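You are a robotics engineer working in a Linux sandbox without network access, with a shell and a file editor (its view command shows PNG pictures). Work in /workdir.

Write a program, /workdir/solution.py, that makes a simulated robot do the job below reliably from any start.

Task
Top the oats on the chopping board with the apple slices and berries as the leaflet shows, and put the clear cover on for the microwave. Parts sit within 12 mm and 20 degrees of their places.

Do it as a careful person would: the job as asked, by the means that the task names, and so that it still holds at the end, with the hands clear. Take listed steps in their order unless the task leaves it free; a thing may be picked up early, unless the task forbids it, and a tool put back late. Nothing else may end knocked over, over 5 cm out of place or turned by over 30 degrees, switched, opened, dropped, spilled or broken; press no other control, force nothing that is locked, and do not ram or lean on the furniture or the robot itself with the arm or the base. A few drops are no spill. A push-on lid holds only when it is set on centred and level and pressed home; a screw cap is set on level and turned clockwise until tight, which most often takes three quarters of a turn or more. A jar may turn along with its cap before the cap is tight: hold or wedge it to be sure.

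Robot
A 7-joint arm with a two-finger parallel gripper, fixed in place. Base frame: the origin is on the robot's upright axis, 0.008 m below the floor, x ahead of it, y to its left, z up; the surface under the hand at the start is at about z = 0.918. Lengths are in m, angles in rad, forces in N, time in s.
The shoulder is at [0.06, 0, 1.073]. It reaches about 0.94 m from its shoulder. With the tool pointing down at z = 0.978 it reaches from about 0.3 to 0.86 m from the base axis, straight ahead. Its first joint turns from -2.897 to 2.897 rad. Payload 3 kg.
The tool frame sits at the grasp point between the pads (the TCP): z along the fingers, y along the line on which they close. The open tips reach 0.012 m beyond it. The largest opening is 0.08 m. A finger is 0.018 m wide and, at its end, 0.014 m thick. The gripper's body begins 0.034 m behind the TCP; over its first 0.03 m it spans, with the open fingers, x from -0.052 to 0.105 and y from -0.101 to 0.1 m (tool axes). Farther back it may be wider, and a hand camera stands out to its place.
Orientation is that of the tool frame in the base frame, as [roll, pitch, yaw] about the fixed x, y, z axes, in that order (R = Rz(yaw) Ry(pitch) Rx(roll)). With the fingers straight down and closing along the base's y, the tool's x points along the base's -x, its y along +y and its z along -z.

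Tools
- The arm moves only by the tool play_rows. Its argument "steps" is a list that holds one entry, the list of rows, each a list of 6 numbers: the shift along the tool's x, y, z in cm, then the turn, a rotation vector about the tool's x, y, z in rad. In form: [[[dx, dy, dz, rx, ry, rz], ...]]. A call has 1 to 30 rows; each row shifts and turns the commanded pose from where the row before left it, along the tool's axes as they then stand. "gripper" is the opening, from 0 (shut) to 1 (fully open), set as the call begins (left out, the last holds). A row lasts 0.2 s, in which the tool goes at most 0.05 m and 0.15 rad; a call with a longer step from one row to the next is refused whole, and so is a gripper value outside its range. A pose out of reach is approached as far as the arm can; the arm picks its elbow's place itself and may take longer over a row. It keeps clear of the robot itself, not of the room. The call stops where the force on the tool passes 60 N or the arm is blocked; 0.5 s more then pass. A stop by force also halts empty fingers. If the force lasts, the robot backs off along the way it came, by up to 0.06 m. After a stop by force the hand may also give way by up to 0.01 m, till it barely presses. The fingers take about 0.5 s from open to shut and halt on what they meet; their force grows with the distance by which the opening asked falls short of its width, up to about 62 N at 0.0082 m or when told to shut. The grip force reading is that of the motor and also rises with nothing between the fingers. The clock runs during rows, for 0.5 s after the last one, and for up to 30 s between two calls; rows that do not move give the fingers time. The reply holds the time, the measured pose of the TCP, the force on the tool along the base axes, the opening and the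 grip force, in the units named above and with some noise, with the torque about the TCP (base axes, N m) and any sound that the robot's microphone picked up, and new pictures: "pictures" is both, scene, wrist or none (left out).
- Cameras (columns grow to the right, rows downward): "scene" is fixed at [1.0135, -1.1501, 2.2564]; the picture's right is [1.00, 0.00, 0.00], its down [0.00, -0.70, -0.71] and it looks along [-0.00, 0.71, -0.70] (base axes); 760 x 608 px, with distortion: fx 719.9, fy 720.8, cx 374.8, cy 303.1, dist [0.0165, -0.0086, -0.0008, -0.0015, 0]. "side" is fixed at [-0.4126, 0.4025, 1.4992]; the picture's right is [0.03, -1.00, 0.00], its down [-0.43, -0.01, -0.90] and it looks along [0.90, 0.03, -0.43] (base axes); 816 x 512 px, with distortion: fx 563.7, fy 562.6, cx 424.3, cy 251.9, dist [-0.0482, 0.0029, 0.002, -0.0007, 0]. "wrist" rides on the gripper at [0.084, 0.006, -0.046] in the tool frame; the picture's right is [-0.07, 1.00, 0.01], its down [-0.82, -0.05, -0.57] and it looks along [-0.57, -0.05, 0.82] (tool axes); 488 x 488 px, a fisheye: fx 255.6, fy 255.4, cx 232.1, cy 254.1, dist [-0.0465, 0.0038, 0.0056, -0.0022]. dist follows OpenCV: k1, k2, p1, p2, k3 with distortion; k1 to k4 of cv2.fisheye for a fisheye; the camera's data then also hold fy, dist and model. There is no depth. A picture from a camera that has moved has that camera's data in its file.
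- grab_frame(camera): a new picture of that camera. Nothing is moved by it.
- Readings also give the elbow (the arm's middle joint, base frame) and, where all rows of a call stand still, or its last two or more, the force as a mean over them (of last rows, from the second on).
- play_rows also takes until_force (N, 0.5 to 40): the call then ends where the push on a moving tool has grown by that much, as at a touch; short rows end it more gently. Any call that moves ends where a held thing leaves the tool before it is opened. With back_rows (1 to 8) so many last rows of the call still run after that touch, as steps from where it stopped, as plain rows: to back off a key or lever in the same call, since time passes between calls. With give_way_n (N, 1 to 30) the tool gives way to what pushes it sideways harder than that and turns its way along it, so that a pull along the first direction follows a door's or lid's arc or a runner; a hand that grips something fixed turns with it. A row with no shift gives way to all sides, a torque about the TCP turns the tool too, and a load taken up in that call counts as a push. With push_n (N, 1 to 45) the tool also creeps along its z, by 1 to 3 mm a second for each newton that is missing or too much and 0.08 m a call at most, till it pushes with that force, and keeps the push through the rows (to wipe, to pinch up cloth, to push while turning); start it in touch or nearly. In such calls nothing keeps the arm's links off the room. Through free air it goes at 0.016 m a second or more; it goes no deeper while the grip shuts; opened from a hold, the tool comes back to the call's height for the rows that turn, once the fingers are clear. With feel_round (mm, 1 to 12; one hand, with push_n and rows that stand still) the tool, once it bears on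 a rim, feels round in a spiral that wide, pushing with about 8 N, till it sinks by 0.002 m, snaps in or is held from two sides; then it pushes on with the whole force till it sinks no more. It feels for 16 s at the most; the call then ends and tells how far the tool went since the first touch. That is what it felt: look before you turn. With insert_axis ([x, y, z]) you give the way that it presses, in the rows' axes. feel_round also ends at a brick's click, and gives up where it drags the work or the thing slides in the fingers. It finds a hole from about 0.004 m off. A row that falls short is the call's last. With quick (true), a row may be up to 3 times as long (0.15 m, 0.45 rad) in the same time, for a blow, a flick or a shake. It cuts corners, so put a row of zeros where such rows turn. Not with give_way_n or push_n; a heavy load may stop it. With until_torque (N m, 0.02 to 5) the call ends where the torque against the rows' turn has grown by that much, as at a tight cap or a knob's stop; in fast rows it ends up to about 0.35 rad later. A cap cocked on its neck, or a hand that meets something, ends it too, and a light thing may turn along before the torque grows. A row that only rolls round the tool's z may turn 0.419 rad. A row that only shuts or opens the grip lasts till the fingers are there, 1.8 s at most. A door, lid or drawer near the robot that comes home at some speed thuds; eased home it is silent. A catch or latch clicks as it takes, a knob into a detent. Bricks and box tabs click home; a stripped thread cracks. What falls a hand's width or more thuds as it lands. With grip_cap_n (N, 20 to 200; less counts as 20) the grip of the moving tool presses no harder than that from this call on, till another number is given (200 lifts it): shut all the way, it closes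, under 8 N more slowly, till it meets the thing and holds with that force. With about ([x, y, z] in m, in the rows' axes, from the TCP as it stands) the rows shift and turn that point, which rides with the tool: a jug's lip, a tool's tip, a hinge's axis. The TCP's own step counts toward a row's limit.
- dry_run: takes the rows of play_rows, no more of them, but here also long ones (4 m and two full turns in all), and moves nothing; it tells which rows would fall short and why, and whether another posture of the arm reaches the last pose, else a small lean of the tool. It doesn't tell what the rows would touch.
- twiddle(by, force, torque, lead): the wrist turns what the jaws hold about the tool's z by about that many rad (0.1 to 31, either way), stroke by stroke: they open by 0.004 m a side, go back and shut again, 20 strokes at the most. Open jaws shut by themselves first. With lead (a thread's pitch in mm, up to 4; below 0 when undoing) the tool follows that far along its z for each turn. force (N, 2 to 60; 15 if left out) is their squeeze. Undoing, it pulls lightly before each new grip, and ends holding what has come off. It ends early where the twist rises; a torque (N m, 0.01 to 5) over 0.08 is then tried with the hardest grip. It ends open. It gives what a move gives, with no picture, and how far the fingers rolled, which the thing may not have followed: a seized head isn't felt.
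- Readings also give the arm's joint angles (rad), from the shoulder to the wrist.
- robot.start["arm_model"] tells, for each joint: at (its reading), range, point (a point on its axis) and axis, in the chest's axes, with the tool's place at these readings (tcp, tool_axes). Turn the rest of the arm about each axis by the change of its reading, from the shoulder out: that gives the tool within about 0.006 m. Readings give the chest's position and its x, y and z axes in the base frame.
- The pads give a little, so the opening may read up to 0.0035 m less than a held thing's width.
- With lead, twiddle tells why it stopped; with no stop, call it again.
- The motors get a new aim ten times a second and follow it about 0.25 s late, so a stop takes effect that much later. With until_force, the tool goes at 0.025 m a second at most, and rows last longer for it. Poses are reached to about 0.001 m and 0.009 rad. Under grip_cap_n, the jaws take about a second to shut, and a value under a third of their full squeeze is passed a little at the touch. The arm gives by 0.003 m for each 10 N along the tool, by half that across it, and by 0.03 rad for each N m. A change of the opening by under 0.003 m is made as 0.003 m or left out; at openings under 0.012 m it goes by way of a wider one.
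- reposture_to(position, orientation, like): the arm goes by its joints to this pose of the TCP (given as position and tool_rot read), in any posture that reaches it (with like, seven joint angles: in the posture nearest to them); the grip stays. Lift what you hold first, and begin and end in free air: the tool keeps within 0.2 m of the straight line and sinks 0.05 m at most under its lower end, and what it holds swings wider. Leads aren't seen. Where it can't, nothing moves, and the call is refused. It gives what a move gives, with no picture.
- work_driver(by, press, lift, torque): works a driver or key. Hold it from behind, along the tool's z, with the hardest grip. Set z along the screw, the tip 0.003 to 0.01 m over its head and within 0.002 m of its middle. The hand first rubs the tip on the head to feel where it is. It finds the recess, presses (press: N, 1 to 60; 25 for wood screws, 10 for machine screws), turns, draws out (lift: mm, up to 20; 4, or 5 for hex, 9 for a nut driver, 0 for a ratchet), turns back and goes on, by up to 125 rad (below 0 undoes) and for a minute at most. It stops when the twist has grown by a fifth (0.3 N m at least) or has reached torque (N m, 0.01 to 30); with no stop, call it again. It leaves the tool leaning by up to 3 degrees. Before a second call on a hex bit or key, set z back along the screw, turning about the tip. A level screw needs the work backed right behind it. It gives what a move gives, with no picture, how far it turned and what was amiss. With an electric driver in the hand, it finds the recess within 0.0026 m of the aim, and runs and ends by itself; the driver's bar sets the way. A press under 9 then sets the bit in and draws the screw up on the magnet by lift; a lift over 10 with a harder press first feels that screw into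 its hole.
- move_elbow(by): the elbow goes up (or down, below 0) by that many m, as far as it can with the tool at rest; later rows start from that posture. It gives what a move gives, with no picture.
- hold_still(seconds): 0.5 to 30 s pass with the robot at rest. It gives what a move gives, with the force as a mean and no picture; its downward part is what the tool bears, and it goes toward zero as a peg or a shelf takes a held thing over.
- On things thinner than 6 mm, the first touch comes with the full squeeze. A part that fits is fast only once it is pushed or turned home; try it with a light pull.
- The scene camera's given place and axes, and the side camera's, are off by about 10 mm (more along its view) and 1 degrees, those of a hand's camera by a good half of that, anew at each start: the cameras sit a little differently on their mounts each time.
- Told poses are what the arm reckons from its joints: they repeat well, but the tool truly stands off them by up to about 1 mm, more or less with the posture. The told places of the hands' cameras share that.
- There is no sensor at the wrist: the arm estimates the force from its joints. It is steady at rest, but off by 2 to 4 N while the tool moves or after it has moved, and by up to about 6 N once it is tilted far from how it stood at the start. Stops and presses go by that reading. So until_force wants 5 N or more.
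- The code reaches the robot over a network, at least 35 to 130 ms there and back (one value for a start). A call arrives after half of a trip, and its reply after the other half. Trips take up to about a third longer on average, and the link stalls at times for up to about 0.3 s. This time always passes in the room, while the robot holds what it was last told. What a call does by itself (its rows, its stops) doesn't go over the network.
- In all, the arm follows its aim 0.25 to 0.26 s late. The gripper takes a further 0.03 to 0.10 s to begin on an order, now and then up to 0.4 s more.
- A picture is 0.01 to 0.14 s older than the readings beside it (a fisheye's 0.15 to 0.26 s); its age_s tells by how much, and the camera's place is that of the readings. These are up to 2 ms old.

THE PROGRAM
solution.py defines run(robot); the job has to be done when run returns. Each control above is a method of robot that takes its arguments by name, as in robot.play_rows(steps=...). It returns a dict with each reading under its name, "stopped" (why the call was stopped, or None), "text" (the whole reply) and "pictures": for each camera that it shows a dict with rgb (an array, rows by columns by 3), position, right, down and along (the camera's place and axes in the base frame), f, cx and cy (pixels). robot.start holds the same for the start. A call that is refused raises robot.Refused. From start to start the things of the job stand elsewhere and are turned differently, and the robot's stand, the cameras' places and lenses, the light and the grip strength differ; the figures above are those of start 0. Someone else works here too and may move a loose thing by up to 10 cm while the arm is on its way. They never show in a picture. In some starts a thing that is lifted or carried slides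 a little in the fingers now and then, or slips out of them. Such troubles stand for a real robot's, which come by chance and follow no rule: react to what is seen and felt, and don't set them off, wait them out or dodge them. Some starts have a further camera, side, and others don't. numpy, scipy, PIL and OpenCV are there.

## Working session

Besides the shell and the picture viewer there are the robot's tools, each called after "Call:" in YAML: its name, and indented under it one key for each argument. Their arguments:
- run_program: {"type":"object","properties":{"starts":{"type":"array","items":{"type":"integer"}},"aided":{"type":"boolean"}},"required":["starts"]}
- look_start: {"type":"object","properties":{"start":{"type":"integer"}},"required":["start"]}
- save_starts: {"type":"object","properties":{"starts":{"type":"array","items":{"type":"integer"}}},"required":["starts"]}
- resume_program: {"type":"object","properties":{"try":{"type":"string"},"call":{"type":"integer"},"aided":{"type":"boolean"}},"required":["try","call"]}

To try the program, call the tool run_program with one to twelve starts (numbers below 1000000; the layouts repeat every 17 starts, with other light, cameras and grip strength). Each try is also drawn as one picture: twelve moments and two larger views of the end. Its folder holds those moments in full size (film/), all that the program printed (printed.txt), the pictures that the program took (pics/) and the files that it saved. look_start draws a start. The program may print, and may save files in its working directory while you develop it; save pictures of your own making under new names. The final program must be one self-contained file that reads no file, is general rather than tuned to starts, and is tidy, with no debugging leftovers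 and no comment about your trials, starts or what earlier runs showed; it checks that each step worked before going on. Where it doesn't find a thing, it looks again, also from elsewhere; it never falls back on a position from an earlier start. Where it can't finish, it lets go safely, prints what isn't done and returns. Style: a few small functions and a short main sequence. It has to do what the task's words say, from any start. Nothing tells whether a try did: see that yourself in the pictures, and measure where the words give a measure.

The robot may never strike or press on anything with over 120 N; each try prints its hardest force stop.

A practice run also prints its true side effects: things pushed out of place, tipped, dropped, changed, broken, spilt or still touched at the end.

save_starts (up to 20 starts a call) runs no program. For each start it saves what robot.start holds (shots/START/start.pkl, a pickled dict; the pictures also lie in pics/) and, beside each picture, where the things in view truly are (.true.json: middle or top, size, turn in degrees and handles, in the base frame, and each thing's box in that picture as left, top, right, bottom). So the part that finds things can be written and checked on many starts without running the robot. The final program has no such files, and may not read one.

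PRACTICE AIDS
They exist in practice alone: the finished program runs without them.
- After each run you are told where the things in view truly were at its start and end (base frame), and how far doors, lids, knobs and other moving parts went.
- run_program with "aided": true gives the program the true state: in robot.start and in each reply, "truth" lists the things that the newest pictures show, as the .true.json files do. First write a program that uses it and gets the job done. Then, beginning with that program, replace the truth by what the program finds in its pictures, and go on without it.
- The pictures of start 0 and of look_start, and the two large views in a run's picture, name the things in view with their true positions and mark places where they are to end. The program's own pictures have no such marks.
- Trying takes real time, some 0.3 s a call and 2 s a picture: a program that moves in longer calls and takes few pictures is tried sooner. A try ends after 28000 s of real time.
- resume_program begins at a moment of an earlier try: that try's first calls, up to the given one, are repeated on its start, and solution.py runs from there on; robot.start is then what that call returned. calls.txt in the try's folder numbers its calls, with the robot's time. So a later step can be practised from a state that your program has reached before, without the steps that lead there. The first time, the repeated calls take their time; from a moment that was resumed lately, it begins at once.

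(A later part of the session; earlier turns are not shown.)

```bash
cd /workdir && cat src/a_head.py src/b_view.py src/c_board.py src/d_things.py
```

```text
"""Top the oats with apple slices and berries as the leaflet shows, then cover the bowl.

Everything is found with the wrist camera. Lengths are in m, angles in rad, forces in N.
"""
import contextlib
import copy
import itertools
import warnings
from dataclasses import dataclass, field, replace

import cv2
import numpy as np
from scipy import ndimage
from scipy.optimize import least_squares
from scipy.spatial.transform import Rotation

warnings.simplefilter("ignore", RuntimeWarning)  # what no picture shows is NaN
RNG = np.random.default_rng(0)
UP = np.array([0.0, 0.0, 1.0])
SHOULDER = np.array([0.06, 0.0, 1.073])
UPPER_ARM, FOREARM, WRIST_OFFSET, FLANGE = 0.327, 0.393, 0.088, 0.207
NOMINAL_COUNTER = 0.918


# ---------------------------------------------------------------- geometry

def direction(angle):
    return np.stack([np.cos(angle), np.sin(angle), np.zeros_like(angle)], -1)


def bearing(vector):
    return np.arctan2(vector[1], vector[0])


def wrap(angle, low=-np.pi):
    return (angle - low) % (2 * np.pi) + low


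def span(vectors):
    """Horizontal length."""
    return np.hypot(vectors[..., 0], vectors[..., 1])


def turn(rotvec):
    return Rotation.from_rotvec(rotvec).as_matrix()


def circle(radius, z=0.0, count=32):
    return radius * direction(np.linspace(0, 2 * np.pi, count, endpoint=False)) + z * UP


def level_grid(centre, yaw, half_x, half_y, cell):
    x, y = np.meshgrid(np.arange(-half_x, half_x, cell), np.arange(-half_y, half_y, cell))
    return centre + x[..., None] * direction(yaw) + y[..., None] * direction(yaw + np.pi / 2)


def disc(radius, cell):
    points = level_grid(0 * UP, 0, radius, radius, cell).reshape(-1, 3)
    return points[span(points) < radius]


def maximise(score, start, spread, rounds=14, samples=160):
    """Cross-entropy search; score rates a batch of parameter vectors."""
    best, spread = np.array(start, float), np.array(spread, float)
    for _ in range(rounds):
        trials = best + spread * RNG.standard_normal((samples, len(best)))
        elite = trials[np.argsort(-np.nan_to_num(score(trials), nan=-9))[:samples // 10]]
        best, spread = elite.mean(0), 0.35 * spread + 0.65 * elite.std(0)
    return best, np.nan_to_num(score(best[None])[0], nan=-9)


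# ---------------------------------------------------------------- pictures

class View:
    """A picture of the fisheye wrist camera, as log colours; NaN up to hand_end on the tool's z."""

    mount_error = np.zeros(6)  # shift and turn in the camera's axes, see calibrate()

    def __init__(self, picture, tcp, tool, hand_end):
        self.told_axes = Rotation.from_matrix(
            np.column_stack([picture["right"], picture["down"], picture["along"]])).as_matrix()
        self.told_place = np.array(picture["position"])
        self.focal = np.array([picture["f"], picture["fy"]])
        self.middle = np.array([picture["cx"], picture["cy"]])
        self.distortion = np.array(picture["dist"], float)
        self.rgb = picture["rgb"]
        pixels = np.indices(self.rgb.shape[:2])[::-1].reshape(2, -1).T
        rays = self.rays(pixels) @ self.told_axes.T @ tool
        lens = (self.told_place - tcp) @ tool
        on_hand = -rays[:, 0] * (hand_end - lens[2]) > rays[:, 2] * (lens[0] - 0.012)
        unseen = on_hand | (span(pixels - self.middle) > 0.484 * len(self.rgb))
        self.image = np.log(self.rgb.astype(np.float32) + 8)
        self.image[unseen.reshape(self.rgb.shape[:2])] = np.nan

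    @property
    def axes(self):
        return self.told_axes @ turn(self.mount_error[3:])

    @property
    def place(self):
        return self.told_place + self.told_axes @ self.mount_error[:3]

    def rays(self, pixels):
        """Unit rays through these pixels, in the camera's axes."""
        flat = (np.reshape(pixels, (-1, 1, 2)) - self.middle) / self.focal
        flat = cv2.fisheye.undistortPoints(np.ascontiguousarray(flat), np.eye(3), self.distortion)
        rays = np.c_[flat[:, 0], np.ones(len(flat))]
        return rays / np.linalg.norm(rays, axis=1, keepdims=True)

    def pixels(self, points):
        local = (points - self.place) @ self.axes
        radius = span(local) + 1e-9
        angle = np.minimum(np.arctan2(radius, local[..., 2]), 1.3)
        scale = angle * np.polyval([*self.distortion[::-1], 1], angle ** 2) / radius
        return (local[..., :2] * scale[..., None] * self.focal + self.middle).astype(np.float32)

    def colours(self, points):
        """The log colours seen at a two-dimensional array of points of the room."""
        return cv2.remap(self.image, self.pixels(points), None, cv2.INTER_LINEAR, borderValue=(np.nan,) * 3)

    def without(self, points):
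        """This view, less the part that a body with these corners hides."""
        view = copy.copy(self)
        hull = cv2.convexHull(self.pixels(points).astype(np.int32))
        view.image = cv2.fillConvexPoly(self.image.copy(), hull, (np.nan,) * 3)
        return view


def matched_rays(views):
    """Rows of (view, other view, ray, other ray) for the features that two views share."""
    sift = cv2.SIFT_create(1500, contrastThreshold=0.02)
    features = {}
    for index, view in enumerate(views):
        keys, codes = sift.detectAndCompute(cv2.cvtColor(view.rgb, cv2.COLOR_RGB2GRAY), None)
        if len(keys) > 1:
            features[index] = view.rays([key.pt for key in keys]), codes
    return np.array([[i, j, *features[i][0][best.queryIdx], *features[j][0][best.trainIdx]]
                     for i, j in itertools.combinations(features, 2)
                     for best, second in cv2.BFMatcher().knnMatch(features[i][1], features[j][1], 2)
                     if best.distance < 0.7 * second.distance])


def triangulate(views, matches, mount_error):
    """Where matched rays meet, the angle by which they miss, and whether they cross well."""
    told = np.array([view.told_axes for view in views])
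    axes = told @ turn(mount_error[3:])
    places = np.array([view.told_place for view in views]) + told @ mount_error[:3]
    i, j = matches[:, :2].astype(int).T
    first = np.einsum("nab,nb->na", axes[i], matches[:, 2:5])
    second = np.einsum("nab,nb->na", axes[j], matches[:, 5:8])
    normal, base = np.cross(first, second), places[j] - places[i]
    sine = np.linalg.norm(normal, axis=1) + 1e-9
    far_i = (np.cross(base, second) * normal).sum(1) / sine ** 2
    far_j = (np.cross(base, first) * normal).sum(1) / sine ** 2
    points = (places[i] + first * far_i[:, None] + places[j] + second * far_j[:, None]) / 2
    miss = (base * normal).sum(1) / sine / np.hypot(far_i, far_j)
    near = np.minimum(far_i, far_j)
    return points, miss, (near > 0.06) & (near < 0.8) & (sine > 0.1)


def calibrate(views):
    """Find how the camera truly sits on the hand; returns the feature points of the room."""
    matches, error = matched_rays(views), np.zeros(6)
    stiffness = np.repeat([0.3, 0.15], 3)
    for tolerance in (0.04, 0.008, 0.004):
        _, miss, sound = triangulate(views, matches, error)
        kept = matches[sound & (abs(miss) < tolerance)]
        error = least_squares(lambda e: np.r_[triangulate(views, kept, e)[1], e * stiffness],
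                              error, loss="soft_l1", f_scale=tolerance / 4).x
    View.mount_error = error
    return triangulate(views, kept, error)[0]


def blur(image, sigma):
    """Gaussian blur that passes over NaN."""
    known = np.isfinite(image)
    total = cv2.GaussianBlur(np.where(known, image, 0).astype(np.float32), (0, 0), sigma)
    return total / cv2.GaussianBlur(known.astype(np.float32), (0, 0), sigma)


# ---------------------------------------------------------------- board

BOARD_HALF = np.array([0.25, 0.12])
BOARD_THICKNESS = 0.014


def woodiness(colours):
    """High for bright tan; not for red."""
    return np.minimum(colours @ [1.5, 0.5, -1.5], colours @ [-3, 5, -1.5] + 2)


def board_edges(boards, margin):
    """Points round boards given as rows of (x, y, z, yaw, half length, half width)."""
    along = np.linspace(-0.95, 0.95, 30)
    ones = np.ones_like(along)
    yaw = boards[:, 3:4]
    x = np.r_[along, along, ones, -ones] * (boards[:, 4:5] + margin)
    y = np.r_[ones, -ones, along, along] * (boards[:, 5:6] + margin)
    return boards[:, None, :3] + x[..., None] * direction(yaw) + y[..., None] * direction(yaw + np.pi / 2)


def fit_board(views, board, margins):
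    def score(boards):
        inner, outer = board_edges(boards, -margin), board_edges(boards, margin)
        steps = np.array([woodiness(view.colours(inner)) - woodiness(view.colours(outer)) for view in views])
        contrast = np.nan_to_num(np.nanmean(np.tanh(steps / 0.5), 0)).mean(1)
        return contrast - 5 * np.maximum(abs(boards[:, 4:] / BOARD_HALF - 1) - 0.12, 0).sum(1)

    for margin in margins:
        board, quality = maximise(score, board, margin * np.array([1, 1, 0, 4, 1, 1]))
    return board, quality


def spot_board(views):
    """The best wood-coloured rectangle on the counter, and how clearly it stands out."""
    cell, guesses = 0.008, []
    size = 2 * (BOARD_HALF / cell).astype(int) + 1
    for yaw in np.arange(0, np.pi, 0.1):
        grid = level_grid((NOMINAL_COUNTER + BOARD_THICKNESS) * UP, yaw, 1.2, 1.2, cell)
        wood = np.nanmean([woodiness(view.colours(grid)) for view in views], 0)
        wood = np.nan_to_num(np.clip(wood - np.nanmedian(wood), 0, 0.8))
        contrast = cv2.blur(wood, size) - cv2.blur(wood, size + 12)
        guesses.append((contrast.max(), [*grid.reshape(-1, 3)[contrast.argmax()], yaw, *BOARD_HALF]))
    return fit_board(views, max(guesses)[1], (0.03, 0.015))


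# ---------------------------------------------------------------- things

BOWL_RADIUS, BOWL_HEIGHT = 0.0745, 0.067
BOWL_PROFILE = [-0.067, -0.05, -0.025, 0.0], [0.04, 0.058, 0.07, 0.075]  # heights and radii
OATS_RADIUS, OATS_DEPTH = 0.068, 0.014
# The brown specks in the oats (mm), with the bowl turned as the leaflet draws it.
SPECKS = [(-4.5, -5), (-32.5, 14), (-14, -28), (13, -2), (34, 33.5), (0, -47), (41, 26), (-15, 37),
          (38.5, -24), (-42.5, 14), (-9.5, -26.5), (-28, -28.5), (15, -21), (4, 34), (-29, 5), (-9, -17),
          (-48, -39.5), (25, 41), (-11, 29), (3, -13), (50.5, 2), (19, 26), (6, -53), (17, -7)]
COVER_RADIUS, COVER_HEIGHT = 0.081, 0.066
COVER_SEAT = COVER_HEIGHT - 0.009  # the knob's top over the bowl's rim
COVER_PROFILE = [-0.054, -0.05, -0.038, -0.029, -0.021], [0.082, 0.075, 0.073, 0.06, 0.03]


@dataclass(eq=False)
class Kind:
    """How a thing looks: outlines, each with the colour weights by which its inside stands out."""
    name: str
    outlines: list
    height: float  # of the thing's own origin over what it stands on
    radius: float
    ball: bool = False
    skin: tuple = (0, 0, 0)  # the way that a slice's skin faces, in its own axes


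def polygon(corners, z, count=40):
    corners = np.array([*corners, corners[0]]) / 1000
    way = np.r_[0, np.cumsum(span(np.diff(corners, axis=0)))]
    stops = (np.arange(count) + 0.5) * way[-1] / count
    return np.c_[np.interp(stops, way, corners[:, 0]), np.interp(stops, way, corners[:, 1]), [z] * count]


ANY_COLOUR = 8 * np.eye(3) - 2.1
FLESH, RED, OATS = np.array([[-2.0, 6.0, -1.0], [1.6, -2.3, 0.7], [4.0, -4.0, 3.5]])
CUT_FACE = [(22.8 * np.cos(a), 13.5 * np.sin(a) - 4.5) for a in np.linspace(0, np.pi, 15)]
CUT_FACE += [(-20.5, -9), (-6, -9), (0, -7), (6, -9), (20.5, -9)]
EDGE_FACE = [(21, 8), (-21, 8), (-21, -8), (21, -8)]
SLICE = Kind("apple slice", [(polygon(CUT_FACE, 0.008), FLESH)], 0.008, 0.023, skin=(0, 1, 0))
SKIN_DOWN = Kind("apple slice", [(polygon(EDGE_FACE, 0.009), FLESH)], 0.009, 0.023, skin=(0, 0, -1))
SKIN_UP = Kind("apple slice", [(polygon(EDGE_FACE, 0.004), RED)], 0.009, 0.023, skin=(0, 0, 1))
SLICES = SLICE, SKIN_DOWN, SKIN_UP
RASPBERRY = Kind("raspberry", [(circle(0.0102), RED)], 0.0105, 0.0105, ball=True)
BLACKBERRY = Kind("blackberry", [(circle(0.0107), np.array([-8.5, -5.5, 13.0]))], 0.011, 0.011, ball=True)
COVER = Kind("cover", [(circle(0.014), np.array([-2.0, 3.3, -1.0])),
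                       (circle(0.0038), np.array([0.0, -2.0, 0.0]))], COVER_HEIGHT, COVER_RADIUS)
BOWL = Kind("bowl", [(circle(OATS_RADIUS, -OATS_DEPTH, 48), OATS),
                     (circle(BOWL_RADIUS, 0, 48), None)], BOWL_HEIGHT, BOWL_RADIUS)


@dataclass(eq=False)
class Thing:
    kind: Kind
    place: np.ndarray  # a fruit's middle, the middle of the bowl's rim, the top of the cover's knob
    yaw: float = 0.0
    lean: np.ndarray = field(default_factory=lambda: np.zeros(2))
    quality: float = 0.0

    @property
    def axes(self):
        return turn([*self.lean, 0]) @ turn(self.yaw * UP)

    @property
    def hull(self):
        """Points round the thing's body."""
        kind = self.kind
        if kind is BOWL:
            points = np.concatenate([circle(radius, z) for z, radius in zip(*BOWL_PROFILE)])
        else:
            points = np.r_[circle(kind.radius, -kind.height, 24), circle(kind.radius / 2, -kind.height, 12)]
        return self.place + points @ self.axes.T

    def room(self, points):
        """The points' distance from the thing, in units of the distance one would like to keep."""
        x, y, z = np.moveaxis((points - self.place) @ self.axes, -1, 0)
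        radius = np.hypot(x, y)
        if self.kind.ball:
            return (np.hypot(radius, np.maximum(z, 0)) - self.kind.radius) / 0.005
        if self.kind is BOWL:
            outside = np.maximum(radius - np.interp(z + 0.02, *BOWL_PROFILE), z) / 0.012
            return np.maximum(outside, np.minimum((OATS_RADIUS - radius) / 0.006, (z + OATS_DEPTH) / 0.002))
        if self.kind is COVER:
            return np.minimum(np.maximum(radius - np.interp(z - 0.006, *COVER_PROFILE), z + 0.02), np.maximum(radius - 0.02, z)) / 0.012
        beside = np.maximum(abs(x) - 0.023, abs(y) - 0.009)
        if self.kind is SLICE:
            beside = np.maximum(beside, 0.016 * (np.hypot(x / 0.0228, (y + 0.0045) / 0.0135) - 1))
        return np.maximum(beside, z - self.kind.height) / 0.003


def facing(sight):
    """Axes whose z lie along these unit vectors."""
    x = np.cross([0.0, 1.0, 0.0], sight)
    x /= np.linalg.norm(x, axis=1, keepdims=True)
    return np.stack([x, np.cross(sight, x), sight], -1)


def outline_contrast(views, kind, poses, margin, stride=1):
    """How well the pictures show this kind's outlines at rows of (x, y, z, lean x, lean y, yaw)."""
    own_axes = turn(poses[:, 3:] * [1, 1, 0]) @ turn(poses[:, 3:] * UP)
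    lowest = 0.45 if len(views) > 1 else 0.0  # the sine of the flattest sight that counts
    total = 0
    for outline, colour in kind.outlines:
        outward = np.cross(np.roll(outline, -1, 0) - np.roll(outline, 1, 0), UP)
        outward *= margin / span(outward)[:, None]
        pairs = np.r_[(outline - outward)[::stride], (outline + outward)[::stride]]
        steps, weights = np.zeros((2, len(poses), len(pairs) // 2))
        for view in views:
            sight = view.place - poses[:, :3]
            sight /= np.linalg.norm(sight, axis=1, keepdims=True)
            steep = sight[:, 2] > lowest + 0.03
            if steep.any():
                axes = facing(sight[steep]) if kind.ball else own_axes[steep]
                seen = view.colours(poses[steep, None, :3] + pairs @ axes.swapaxes(1, 2))
                step = np.subtract(*np.split(seen, 2, axis=1))
                step = np.linalg.norm(step @ ANY_COLOUR, axis=-1) if colour is None else step @ colour
                weight = np.isfinite(step) * (sight[steep, 2:] - lowest) ** 2
                steps[steep] += weight * np.tanh(np.nan_to_num(step))
                weights[steep] += weight
        steps /= np.where(weights > 0, np.hypot(weights, 0.03), np.nan)
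        share_seen = np.minimum((weights > 0).mean(1) / 0.7, 1)
        total += share_seen * np.nan_to_num(np.nanmean(steps, 1) - 0.5 * np.nanstd(steps, 1))
    return total / len(kind.outlines)


def fit(views, thing, margins=(0.004, 0.002, 0.001), free=True):
    """Fit a thing to the pictures; unless free, its height and lean stay as they are."""
    kind = thing.kind
    size = span(kind.outlines[0][0]).max()
    leans = 0 if kind.ball else free / size
    spread = np.array([1, 1, free, leans, leans, (kind in SLICES) / size * 2])
    pose = np.r_[thing.place, thing.lean, thing.yaw]
    for margin in margins:
        pose, _ = maximise(lambda poses: outline_contrast(views, kind, poses, margin), pose, spread * margin, 8, 100)
    return Thing(kind, pose[:3], pose[5], pose[3:5], outline_contrast(views, kind, pose[None], 0.0025)[0])


def search(views, kind, spots, cell, count):
    """The likeliest things of a kind that stand on these spots, best first."""
    yaws = np.arange({SLICE: 12, SKIN_UP: 6}.get(kind, 1)) * np.pi / 6
    places = spots + kind.height * UP
    poses = np.concatenate([np.c_[places, np.tile([0, 0, yaw], (len(spots), 1))] for yaw in yaws])
    scores = np.concatenate([outline_contrast(views, kind, part, cell * (1 if kind in SLICES else 0.8), 3)
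                             for part in np.array_split(poses, len(poses) // 4000 + 1)])
    guesses = [(SLICE, 0), (SLICE, np.pi), (SKIN_DOWN, 0)] if kind is SLICE else [(kind, 0)]
    found = []
    for _ in range(count):
        pose = poses[scores.argmax()]
        scores[span(poses - pose) < max(kind.radius, 0.016)] = -9
        things = [Thing(face, pose[:3], pose[5] + flip) for face, flip in guesses]
        found.append(max((fit(views, thing, (cell / 2,), free=False) for thing in things), key=quality))
    if kind is SLICE:
        found += search(views, SKIN_UP, spots, cell, 1)
    return sorted(found, key=quality, reverse=True)


def bowl_turn(views, bowl):
    """How the bowl is turned, told by the specks; where they are not clear, its yaw so far."""
    yaws = np.radians(np.arange(360))
    specks = np.c_[np.array(SPECKS) / 1000, [-OATS_DEPTH] * len(SPECKS)]
    probes = (specks[:, None] + np.r_[[0 * UP], circle(0.003, 0, 6)]).reshape(-1, 3)
    probes = bowl.place + probes @ (turn([*bowl.lean, 0]) @ turn(yaws[:, None] * UP)).swapaxes(1, 2)
    blue = np.array([view.colours(probes)[..., 2].reshape(len(yaws), len(specks), 7) for view in views])
    darkness = np.tanh((np.sort(blue[..., 1:])[..., 1] - blue[..., 0]) / 0.1)
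    scores = np.nan_to_num(np.nanmean(darkness, 0)).clip(0).mean(1)
    best = yaws[scores.argmax()]
    return best if scores.max() > 1.5 * scores[abs(wrap(yaws - best)) > 0.15].max() else bowl.yaw


def quality(thing):
    return thing.quality


def apart(thing, others):
    """Whether the thing's middle is outside all of the others."""
    return all(span(thing.place - other.place) > 0.014 and other.room(thing.place) > 1 for other in others)
```

```bash
cd /workdir && cat src/e_room.py src/f_arm.py
```

```text
# ---------------------------------------------------------------- counter

def commonest(values, width):
    values = np.sort(values)
    counts = np.searchsorted(values, values + width) - np.searchsorted(values, values - width)
    return np.median(values[abs(values - values[counts.argmax()]) < width])


def find_leaflet(points):
    """Among points over the counter: the way its reader faces, the middle of its foot, its slope."""
    def on_plane(ahead, slope):
        feet = points @ (direction(ahead) - slope * UP)
        return points[abs(feet - commonest(feet, 0.004)) < 0.004]

    def misses(plane):
        return sheet @ (direction(plane[0]) - plane[1] * UP) - plane[2]

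    planes = itertools.product(np.arange(-np.pi, np.pi, 0.02), np.arange(0.3, 0.8, 0.03))
    guess = max(planes, key=lambda plane: len(on_plane(*plane)))
    sheet = on_plane(*guess)
    ahead, slope, foot = least_squares(misses, [*guess, 0]).x
    left = direction(ahead + np.pi / 2)
    return ahead, foot * direction(ahead) + np.percentile(sheet @ left, [1, 99]).mean() * left, slope


def agreement(views, grid):
    """How well the pictures agree that the surface lies at these points."""
    grey = [view.colours(grid).mean(-1) for view in views]
    detail = [g - blur(g, 1.6) for g in grey]
    detail = np.array([d / np.sqrt(blur(d * d, 2) + 1e-4) for d in detail])
    count = np.isfinite(detail).sum(0)
    pairs = np.nansum(detail, 0) ** 2 - np.nansum(detail ** 2, 0)
    return blur(pairs / (count * (count - 1) + 4), 2)


class Counter:
    """What stands still: the counter's top, the board, the leaflet and other kitchen things."""

    HALF, CELL = np.array([0.56, 0.36]), 0.002

    def __init__(self, views, board):
        points = calibrate(views)
        self.z = commonest(points[:, 2], 0.002)
        board, _ = fit_board(views, np.r_[board[:2], self.z + BOARD_THICKNESS, board[3:]], (0.015, 0.005, 0.002))
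        self.board, self.board_yaw, self.board_half = board[:3], board[3], board[4:]
        points = points - self.z * UP
        raised = points[(abs(points[:, 2] - 0.16) < 0.13) & (span(points - self.board) < 0.6)]
        self.ahead, self.leaflet_foot, self.leaflet_slope = find_leaflet(raised)
        self.cells = self.grid(*self.HALF, self.CELL) - BOARD_THICKNESS * UP
        self.bare, self.heights = self.sweep(views)
        self.clutter = self.heights

    def grid(self, half_x, half_y, cell):
        return level_grid(self.board, self.board_yaw, half_x, half_y, cell)

    def from_board(self, points):
        return ((points - self.board) @ turn(self.board_yaw * UP))[..., :2]

    def inset(self, points):
        """How far inside the board's edge these points are."""
        return (self.board_half - abs(self.from_board(points))).min(-1)

    def support(self, points):
        return self.z + BOARD_THICKNESS * (self.inset(points) > -0.005)

    def off_leaflet(self, points):
        """The points' distance from the leaflet's stand."""
        x, y, z = np.moveaxis((points - self.leaflet_foot - self.z * UP) @ turn(self.ahead * UP), -1, 0)
        before = (z * self.leaflet_slope - x) / np.hypot(1, self.leaflet_slope)
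        return np.max([before, x - 0.25, abs(y) - 0.25, z - 0.29], 0)

    def read(self, chart, points):
        index = np.rint((self.from_board(points) + self.HALF) / self.CELL).astype(int)
        return chart[index[..., 1].clip(0, chart.shape[0] - 1), index[..., 0].clip(0, chart.shape[1] - 1)]

    def sweep(self, views):
        """Maps of where the counter is bare, and of the heights of what stands off the board."""
        rises = np.arange(0, 0.09, 0.004)
        scores = np.array([agreement(views, self.cells + rise * UP) for rise in rises])
        bare = blur(scores[0], 1.5)
        solid = (scores.max(0) > 0.25) & (bare < 0.25) & (self.inset(self.cells) < -0.03)
        return bare, ndimage.grey_closing(ndimage.grey_opening(rises[scores.argmax(0)] * solid, 3), 7)

    def chart(self, known):
        """Keep as clutter the heights that belong neither to the leaflet nor to a known thing."""
        strange = [span(self.cells - thing.place) > thing.kind.radius + 0.012 for thing in known]
        strange.append(self.off_leaflet(self.cells) > 0)
        self.clutter = ndimage.grey_dilation(self.heights * np.all(strange, 0), 5)

    def spots(self, margin, cell):
        """Where something may stand, on the board and round it."""
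        spots = self.grid(*self.board_half + margin, cell).reshape(-1, 3)
        spots[:, 2] = self.support(spots)
        return spots[(self.off_leaflet(spots) > -0.01) & (self.read(self.bare, spots) < 0.4)]

    def leeway(self, points):
        """The level distance from the leaflet and the clutter."""
        free = (self.clutter < 0.01) & (self.off_leaflet(self.cells) > 0)
        return self.read(ndimage.distance_transform_edt(free), points) * self.CELL

    def rooms(self, points):
        """As Thing.room, for the counter's top, the board, the leaflet and the clutter."""
        height, clutter = points[..., 2] - self.z, self.read(self.clutter, points)
        return [height / 0.002,
                np.maximum(-self.inset(points) / 0.004, (height - BOARD_THICKNESS) / 0.002),
                (self.off_leaflet(points) + 0.001) / (0.007 + 0.07 * abs(height)),
                np.where(clutter > 0.02, (height - clutter) / 0.025, 1)]


# ---------------------------------------------------------------- arm

class Mishap(Exception):
    """Something is not as expected, and it is time for a new look."""


@dataclass
class Pose:
    place: np.ndarray
    axes: np.ndarray

    def moved(self, shift):
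        return Pose(self.place + shift, self.axes)

    def at_height(self, z):
        return self.moved((z - self.place[2]) * UP)

    def near(self, other, distance, angle):
        twist = Rotation.from_matrix(self.axes.T @ other.axes).magnitude()
        return np.linalg.norm(self.place - other.place) < distance and twist < angle

    @property
    def heading(self):
        return np.arctan2(self.axes[1, 0] + self.axes[0, 1], self.axes[0, 0] - self.axes[1, 1])

    @property
    def lifted(self):
        return self.moved(0.02 * UP)

    @property
    def hover(self):
        return self.lifted.moved(-0.065 * self.axes[:, 2])

    @property
    def eased(self):
        """For a tool that leans far, an upright pose close by, in which the wrist turns freely."""
        if span(self.axes[:, 2]) < 0.35:
            return self
        out = (self.place - SHOULDER) * [1, 1, 0]
        return Pose(self.place - out * max(0, 1 - 0.72 / span(out)), tool_axes(self.heading))


def tool_axes(heading, pitch=0.0, roll=0.0):
    """Fingers down with the camera toward heading; pitch raises the camera's side."""
    return Rotation.from_euler("ZYX", [heading, -pitch, np.pi + roll]).as_matrix()


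def wrist_turn(pose):
    """The tool's heading, counted from the way to the shoulder within the last joint's range."""
    return wrap(pose.heading - bearing(SHOULDER - pose.place), -0.75 * np.pi)


def strain(pose):
    """0 for an easy pose, growing toward the ends of the arm's reach and its wrist's bend and turn."""
    flange = pose.place - FLANGE * pose.axes[:, 2] - SHOULDER
    x, y, along = flange @ pose.axes
    across = np.hypot(x, y) - WRIST_OFFSET
    reach = np.hypot(along, across)
    cosine = (reach ** 2 + FOREARM ** 2 - UPPER_ARM ** 2) / (2 * reach * FOREARM)
    bend = np.arccos(min(cosine, 1)) - np.arctan2(across, along)
    twist = abs(wrist_turn(pose) - np.pi / 4)
    excess = np.maximum([(reach - 0.67) / 0.046, (bend + 0.1) / 0.37, (twist - 2.4) / 0.35], 0)
    return np.inf if excess.max() > 1 else 0.3 * (excess ** 2).sum()


def path(stops, step=0.045, turn_step=0.13):
    """Poses along straight lines through the stops; the wrist turns the way its joint allows."""
    def numbers(pose):
        heading = wrist_turn(pose) + bearing(pose.place - SHOULDER) + np.pi
        lean = Rotation.from_matrix(pose.axes @ tool_axes(heading).T).as_rotvec()
        return np.r_[pose.place, lean, heading]

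    poses = stops[:1]
    for start, end in itertools.pairwise(map(numbers, stops)):
        shift, tilt, twist = map(np.linalg.norm, np.split(end - start, [3, 6]))
        count = int(max(shift / step, (tilt + twist) / turn_step)) + 1
        between = np.linspace(start, end, count + 1)[1:]
        poses += [Pose(x[:3], turn(x[3:6]) @ tool_axes(x[6])) for x in between]
    return poses


def rows_along(poses):
    return [np.r_[100 * (b.place - a.place) @ a.axes, Rotation.from_matrix(a.axes.T @ b.axes).as_rotvec()].tolist()
            for a, b in zip(poses, poses[1:])]


def block(*ranges):
    return np.array(list(itertools.product(*(np.linspace(*r) for r in ranges)))) / 1000


FINGER = np.r_[block((-9, 9, 5), (0, 14, 4), (2, 12, 2)), block((-9, 9, 2), (0, 26, 3), (-28, -10, 3))]
BODY = np.r_[block((-22, 22, 4), (-101, 101, 15), (-34, -34, 1)), block((-32, 32, 2), (-103, 103, 13), (-95, -50, 3)),
             block((-53, -53, 1), (-27, 27, 5), (-88, -54, 5)), block((-53, -32, 4), (-27, 27, 5), (-45, -45, 1)),
             circle(0.055, -0.14, 12), circle(0.065, -0.2, 12), circle(0.065, -0.28, 12)]
CAMERA = np.r_[block((-55, 12, 6), (-22, 22, 4), (8, 8, 1)), block((30, 30, 1), (-22, 22, 4), (-30, -8, 2))]  # from its lens


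class Arm:
    def __init__(self, robot):
        self.robot, self.state = robot, robot.start
        self.lens = (robot.start["pictures"]["wrist"]["position"] - self.pose.place) @ self.pose.axes

    @property
    def pose(self):
        return Pose(np.array(self.state["position"]), Rotation.from_euler("xyz", self.state["tool_rot"]).as_matrix())

    @property
    def opening(self):
        return self.state["grip_width"]

    @property
    def holds(self):
        return self.state["grasp_force"] > 0.35 and self.opening > 0.001

    def hand(self, opening):
        """Points on the hand, in the tool's axes."""
        finger = FINGER + [0, opening / 2, 0]
        return np.r_[finger, finger * [1, -1, 1], BODY, CAMERA + self.lens]

    def play(self, rows=([0.0] * 6,), **options):
        try:
            self.state = self.robot.play_rows(steps=[list(rows)], **options)
        except self.robot.Refused as refusal:
            raise Mishap(refusal) from None

    def go(self, *stops, **options):
        """Move through the stops; False if the arm was stopped or fell far short of one."""
        for stop in stops:
            for _ in range(0 if self.pose.near(stop, 0.001, 0.01) else 5):
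                rows = rows_along(path([self.pose, stop]))
                self.play(rows[:30], **options)
                why = self.state["stopped"]
                if why and not ("left the tool" in why and self.holds):
                    return False
                if len(rows) <= 30 and not why:
                    break
            if not self.pose.near(stop, 0.03, 0.15):
                return False
        return True

    def unwind(self):
        """In free air, take the arm out of a twisted posture."""
        if max(abs(self.state["joint angles"][joint]) for joint in (2, 4)) > 1.2:
            like = [bearing(self.pose.place - SHOULDER), *self.robot.start["joint angles"][1:6], 0.0]
            with contextlib.suppress(self.robot.Refused):
                self.state = self.robot.reposture_to(
                    position=self.state["position"], orientation=self.state["tool_rot"], like=like)

    def reaches(self, *stops):
        rows = rows_along(path([self.pose, *stops], 0.4, 1.2))
        try:
            return "would fall short" not in self.robot.dry_run(steps=[rows])["text"]
        except self.robot.Refused:
            return False

    def grip(self, opening, force=200):
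        self.play(gripper=float(np.clip(opening / 0.08, 0, 1)), grip_cap_n=force)

    def pinch(self, width):
        """Take a soft berry: shut a little further at each try, till it is just felt.

        Only the jaws' shortest stroke, of 0.003 m, ends softly; a shorter one asked is made as that.
        """
        if self.opening > width + 0.0095:
            self.grip(width + 0.006)
        for _ in range(7):
            self.grip(self.opening - 0.0024)
            self.grip(self.opening - 0.0024)
            if self.state["grasp_force"] > 0.7 or self.opening < width - 0.004:
                break
            self.grip(self.opening + 0.005)

    def look(self, hand_end=0.016):
        self.play(pictures="wrist")
        return View(self.state["pictures"]["wrist"], self.pose.place, self.pose.axes, hand_end)

    def with_lens_at(self, place, heading, pitch):
        axes = tool_axes(heading, pitch)
        return Pose(place - axes @ self.lens, axes)
```

```bash
cd /workdir && cat src/g_kitchen.py
```

```text
# ---------------------------------------------------------------- looking and getting about

STOCK = {RASPBERRY: 1, SLICE: 3, BLACKBERRY: 3}
CLEARLY_SEEN = {SLICE: 0.55, SKIN_DOWN: 0.55, SKIN_UP: 0.55, RASPBERRY: 0.5, BLACKBERRY: 0.5, BOWL: 0.42, COVER: 0.4}


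def outward(place):
    return bearing(place - SHOULDER) - 0.1


def tightness(room):
    return np.where(room < 0.2, np.inf, np.maximum(1 - room, 0) ** 2)


def withdraw(arm):
    arm.go(arm.pose.at_height(max(NOMINAL_COUNTER + 0.28, arm.pose.place[2])))


def find_board(arm):
    withdraw(arm)
    views = []
    for azimuths in ((0.1, 0.6, 1.1), (1.5, 0.85, 0.35, -0.4), (-0.9, -1.4)):
        for index, azimuth in enumerate(azimuths):
            lens = SHOULDER + 0.42 * direction(azimuth) + 0.25 * UP
            arm.go(arm.with_lens_at(lens, azimuth + np.pi, (0.1, 0.3)[index % 2]))
            arm.unwind()
            views.append(arm.look())
        board, contrast = spot_board(views)
        if contrast > 0.45:
            return board, views
    raise Mishap("the chopping board was not found")


def survey_views(arm, board):
    """Pictures from along the board's near side, back along its far side and over its middle."""
    back = wrap(board[3] + np.pi / 2, bearing(board) - np.pi / 2)
    back -= np.pi * (back > bearing(board) + np.pi / 2)
    stations = [(right, -0.15, back + np.pi, pitch) for right, pitch in ((-0.26, 0.5), (-0.085, 0), (0.085, 0.5), (0.26, 0))]
    stations += [(right, 0.12, None, 0.6) for right in (0.28, 0.14, 0, -0.14, -0.28)]
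    stations += [(-0.1, 0, back - np.pi / 2, 0.2), (0.2, 0, back + np.pi, 0.1)]
    views = []
    for right, far, heading, pitch in stations:
        right += RNG.uniform(-0.02, 0.02)
        lens = board[:3] + right * direction(back - np.pi / 2) + far * direction(back) + 0.236 * UP
        arm.go(arm.with_lens_at(lens, outward(lens) if heading is None else heading, pitch))
        views.append(arm.look())
    return views


@dataclass
class Memory:
    """What is kept from one survey to the next."""
    undone: list
    false_leads: list = field(default_factory=list)  # places where a thing only seemed to be
    bad_poses: list = field(default_factory=list)  # of the tool, where it was stopped short

    def doubt(self, thing):
        return 0.15 * sum(span(thing.place - place) < 0.015 for place in self.false_leads)

    def misgiving(self, pose):
        return sum(span(pose.place - bad.place) < 0.05 and pose.axes[:, 0] @ bad.axes[:, 0] > 0.95
                   for bad in self.bad_poses)


class Kitchen:
    """What a survey shows of the work place, and the looks and moves that rest on it."""

    def __init__(self, arm, memory):
        self.arm, self.memory = arm, memory
        self.held, self.load = None, np.zeros((0, 3))  # the load is the held thing's hull in the tool's axes
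        board, self.views = find_board(arm)
        self.views += survey_views(arm, board)
        self.counter = Counter(self.views, board)
        self.cover = self.find_cover()
        self.bowl = self.find_bowl()
        self.fruit, self.carried = [], []
        self.counter.chart(self.things)

    @property
    def things(self):
        return [thing for thing in (self.bowl, self.cover, *self.fruit) if thing and thing is not self.held]

    @property
    def covered(self):
        """Whether the cover stands so high that it must lie on the bowl."""
        return self.cover.place[2] - COVER_HEIGHT > self.counter.board[2] + 0.03

    def in_bowl(self, thing):
        offset = thing.place - self.bowl.place
        return thing.kind not in (BOWL, COVER) and span(offset) < BOWL_RADIUS and offset[2] > -0.03

    def beside_bowl(self, thing):
        return thing in self.fruit and not self.in_bowl(thing)

    def crowding(self, poses, points, but=()):
        """For each pose, the cost of coming so near to things with these points of the tool."""
        points = np.array([pose.place + points @ pose.axes.T for pose in poses])
        rooms = self.counter.rooms(points) + [thing.room(points) for thing in self.things if thing not in but]
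        return tightness(np.min(rooms, axis=2)).sum(0)

    def in_free_air(self, poses):
        points = np.r_[self.arm.hand(self.arm.opening), self.load]
        return self.crowding([pose.moved(-0.01 * UP) for pose in poses], points) == 0

    def route(self, start, goal):
        """The stops of the lowest way to the goal that passes over everything."""
        for z in self.counter.z + np.arange(0.11, 0.36, 0.02):
            over_start, over_goal = (pose.at_height(max(z, pose.place[2])) for pose in (start, goal))
            stops = [over_start, over_start.eased, over_goal.eased, over_goal]
            if self.in_free_air(path(stops, 0.02)).all():
                break
        return [*stops, goal]

    def travel(self, goal):
        if not self.arm.go(*self.route(self.arm.pose, goal)):
            self.memory.bad_poses.append(goal)
            raise Mishap(self.arm.state["stopped"] or "the arm fell short")

    def look_round(self, thing):
        """Three pictures from over a thing."""
        views = []
        for shift in circle(0.055, 0.165, 3) @ turn(RNG.uniform(0, 2.1) * UP):
            lens = thing.place + shift
            poses, costs = [], []
            for back, rise, heading, pitch in itertools.product((0, 0.05, 0.1), (0, 0.04, 0.08), range(12), (0.3, 0)):
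                place = lens - back * direction(outward(lens)) + rise * UP
                poses.append(self.arm.with_lens_at(place, heading * np.pi / 6, pitch))
                twist = abs(wrist_turn(poses[-1]) - wrist_turn(self.arm.pose))
                costs.append(strain(poses[-1]) + 10 * (back + rise) + 0.1 * twist - 0.3 * pitch)
            self.travel(next((poses[i] for i in np.argsort(costs) if self.in_free_air([poses[i]])), self.arm.pose))
            views.append(self.arm.look())
        return views

    def past_bowl(self, views):
        return [view.without(self.bowl.hull) for view in views]

    def measure(self, views, thing):
        """Fit a thing closely; one that is nearly level on its support is taken to be just that."""
        kind, oats = thing.kind, self.bowl.place[2] - OATS_DEPTH
        z = (oats if self.in_bowl(thing) else self.counter.support(thing.place)) + kind.height
        if not kind.ball:
            thing = fit(views, thing, (0.01, 0.005, 0.003, 0.0015) if kind is BOWL else (0.004, 0.002, 0.001))
            if span(thing.lean) > (0.07 if kind is BOWL else 0.2):
                return thing
            if abs(thing.place[2] - z) > 0.006:
                z = thing.place[2]
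        return fit(views, Thing(kind, np.r_[thing.place[:2], z], thing.yaw), (0.002, 0.0015), free=False)

    def likeliest(self, leads):
        leads = [replace(lead, quality=lead.quality - self.memory.doubt(lead)) for lead in leads]
        return sorted(leads, key=quality, reverse=True)

    def find_cover(self):
        raised = [self.counter.spots(0.02, 0.005) + rise * UP for rise in (0.02, 0.04, 0.06)]
        spots = np.concatenate([self.counter.spots(0.16, 0.005), *raised])
        return self.likeliest(search(self.views, COVER, spots, 0.005, 4))[0]

    def find_bowl(self):
        place = np.r_[self.cover.place[:2], self.counter.board[2] + BOWL_HEIGHT]
        if not self.covered:
            spots = self.counter.spots(0.14, 0.012)
            place = self.likeliest(search(self.views, BOWL, spots, 0.012, 3))[0].place
        return Thing(BOWL, place, self.counter.ahead - np.pi / 2)

    def find_fruit(self, views, spots, wanted, allowance):
        """Up to the wanted number of each kind of fruit on these spots."""
        found = []
        for kind, count in wanted.items():
            for lead in self.likeliest(search(views, kind, spots, 0.005, count + 4)) if count else []:
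                if count and lead.quality > CLEARLY_SEEN[lead.kind] - allowance and apart(lead, found):
                    found.append(lead)
                    count -= 1
        return found

    def take_stock(self):
        """Find the fruit in the bowl, then the rest of it."""
        self.inspect_bowl()
        spots = self.counter.spots(0.2, 0.005)
        spots = spots[(span(spots - self.bowl.place) > 0.06) & (span(spots - self.cover.place) > COVER_RADIUS)]
        names = [fruit.kind.name for fruit in self.fruit]
        missing = {kind: count - names.count(kind.name) for kind, count in STOCK.items()}
        self.fruit += self.find_fruit(self.past_bowl(self.views), spots, missing, 0.15)
        self.counter.chart(self.things)

    def inspect(self, thing):
        """Measure a thing from close by; returns the pictures."""
        views = self.look_round(thing)
        kind = SLICE if thing.kind in SLICES else thing.kind
        radius, cell = {BOWL: (0.12, 0.008), COVER: (0.12, 0.004)}.get(kind, (0.025, 0.004))
        spots = thing.place - kind.height * UP + disc(radius, cell)
        clear = self.past_bowl(views) if self.beside_bowl(thing) else views
        leads = search(clear, kind, spots, cell, 1 + kind.ball)
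        seen = self.measure(clear, min(leads, key=lambda lead: 5 * span(lead.place - thing.place) - lead.quality))
        if seen.quality < CLEARLY_SEEN[seen.kind]:
            self.memory.false_leads.append(thing.place)
            raise Mishap(f"the {kind.name} is not where it was seen")
        far_off = span(seen.place - thing.place) > 0.03
        vars(thing).update(vars(seen), yaw=seen.yaw if kind is SLICE else thing.yaw)
        return self.inspect(thing) if far_off else views

    def fruit_in_bowl(self, views, allowance=0.0):
        spots = self.bowl.place + (disc(0.06, 0.004) - OATS_DEPTH * UP) @ self.bowl.axes.T
        return [self.measure(views, lead) for lead in self.find_fruit(views, spots, STOCK, allowance)]

    def inspect_bowl(self):
        """Measure the bowl and the fruit in it."""
        self.fruit = [fruit for fruit in self.fruit if not self.in_bowl(fruit)]
        views = self.inspect(self.bowl)
        self.bowl.yaw = bowl_turn(views, self.bowl)
        self.fruit += self.fruit_in_bowl(views)

    def glance(self, thing):
        """Whether one picture from here shows the thing still in its place."""
        if thing is self.bowl:
            return self.glance_at_bowl()
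        views = [self.arm.look()]
        if self.beside_bowl(thing):
            views = self.past_bowl(views)
        seen = fit(views, thing, (0.002, 0.0015), free=False)
        return seen.quality > 0.2 and span(seen.place - thing.place) < 0.005

    def glance_at_bowl(self, unclear=0.0):
        """As glance, by the edge of the oats; a match elsewhere has to be better than unclear."""
        view, bowl, shifts = self.arm.look(hand_end=-0.03), self.bowl, disc(0.11, 0.002)
        rings = [circle(OATS_RADIUS + margin, -OATS_DEPTH, 64) @ bowl.axes.T for margin in (-0.002, 0.002)]
        inner, outer = (view.colours(bowl.place + shifts[:, None] + ring) for ring in rings)
        scores = np.nan_to_num(np.tanh((inner - outer) @ OATS / 2)).mean(1)
        return scores[span(shifts) < 0.012].max() > 0.7 * scores.max() or scores.max() < unclear
```

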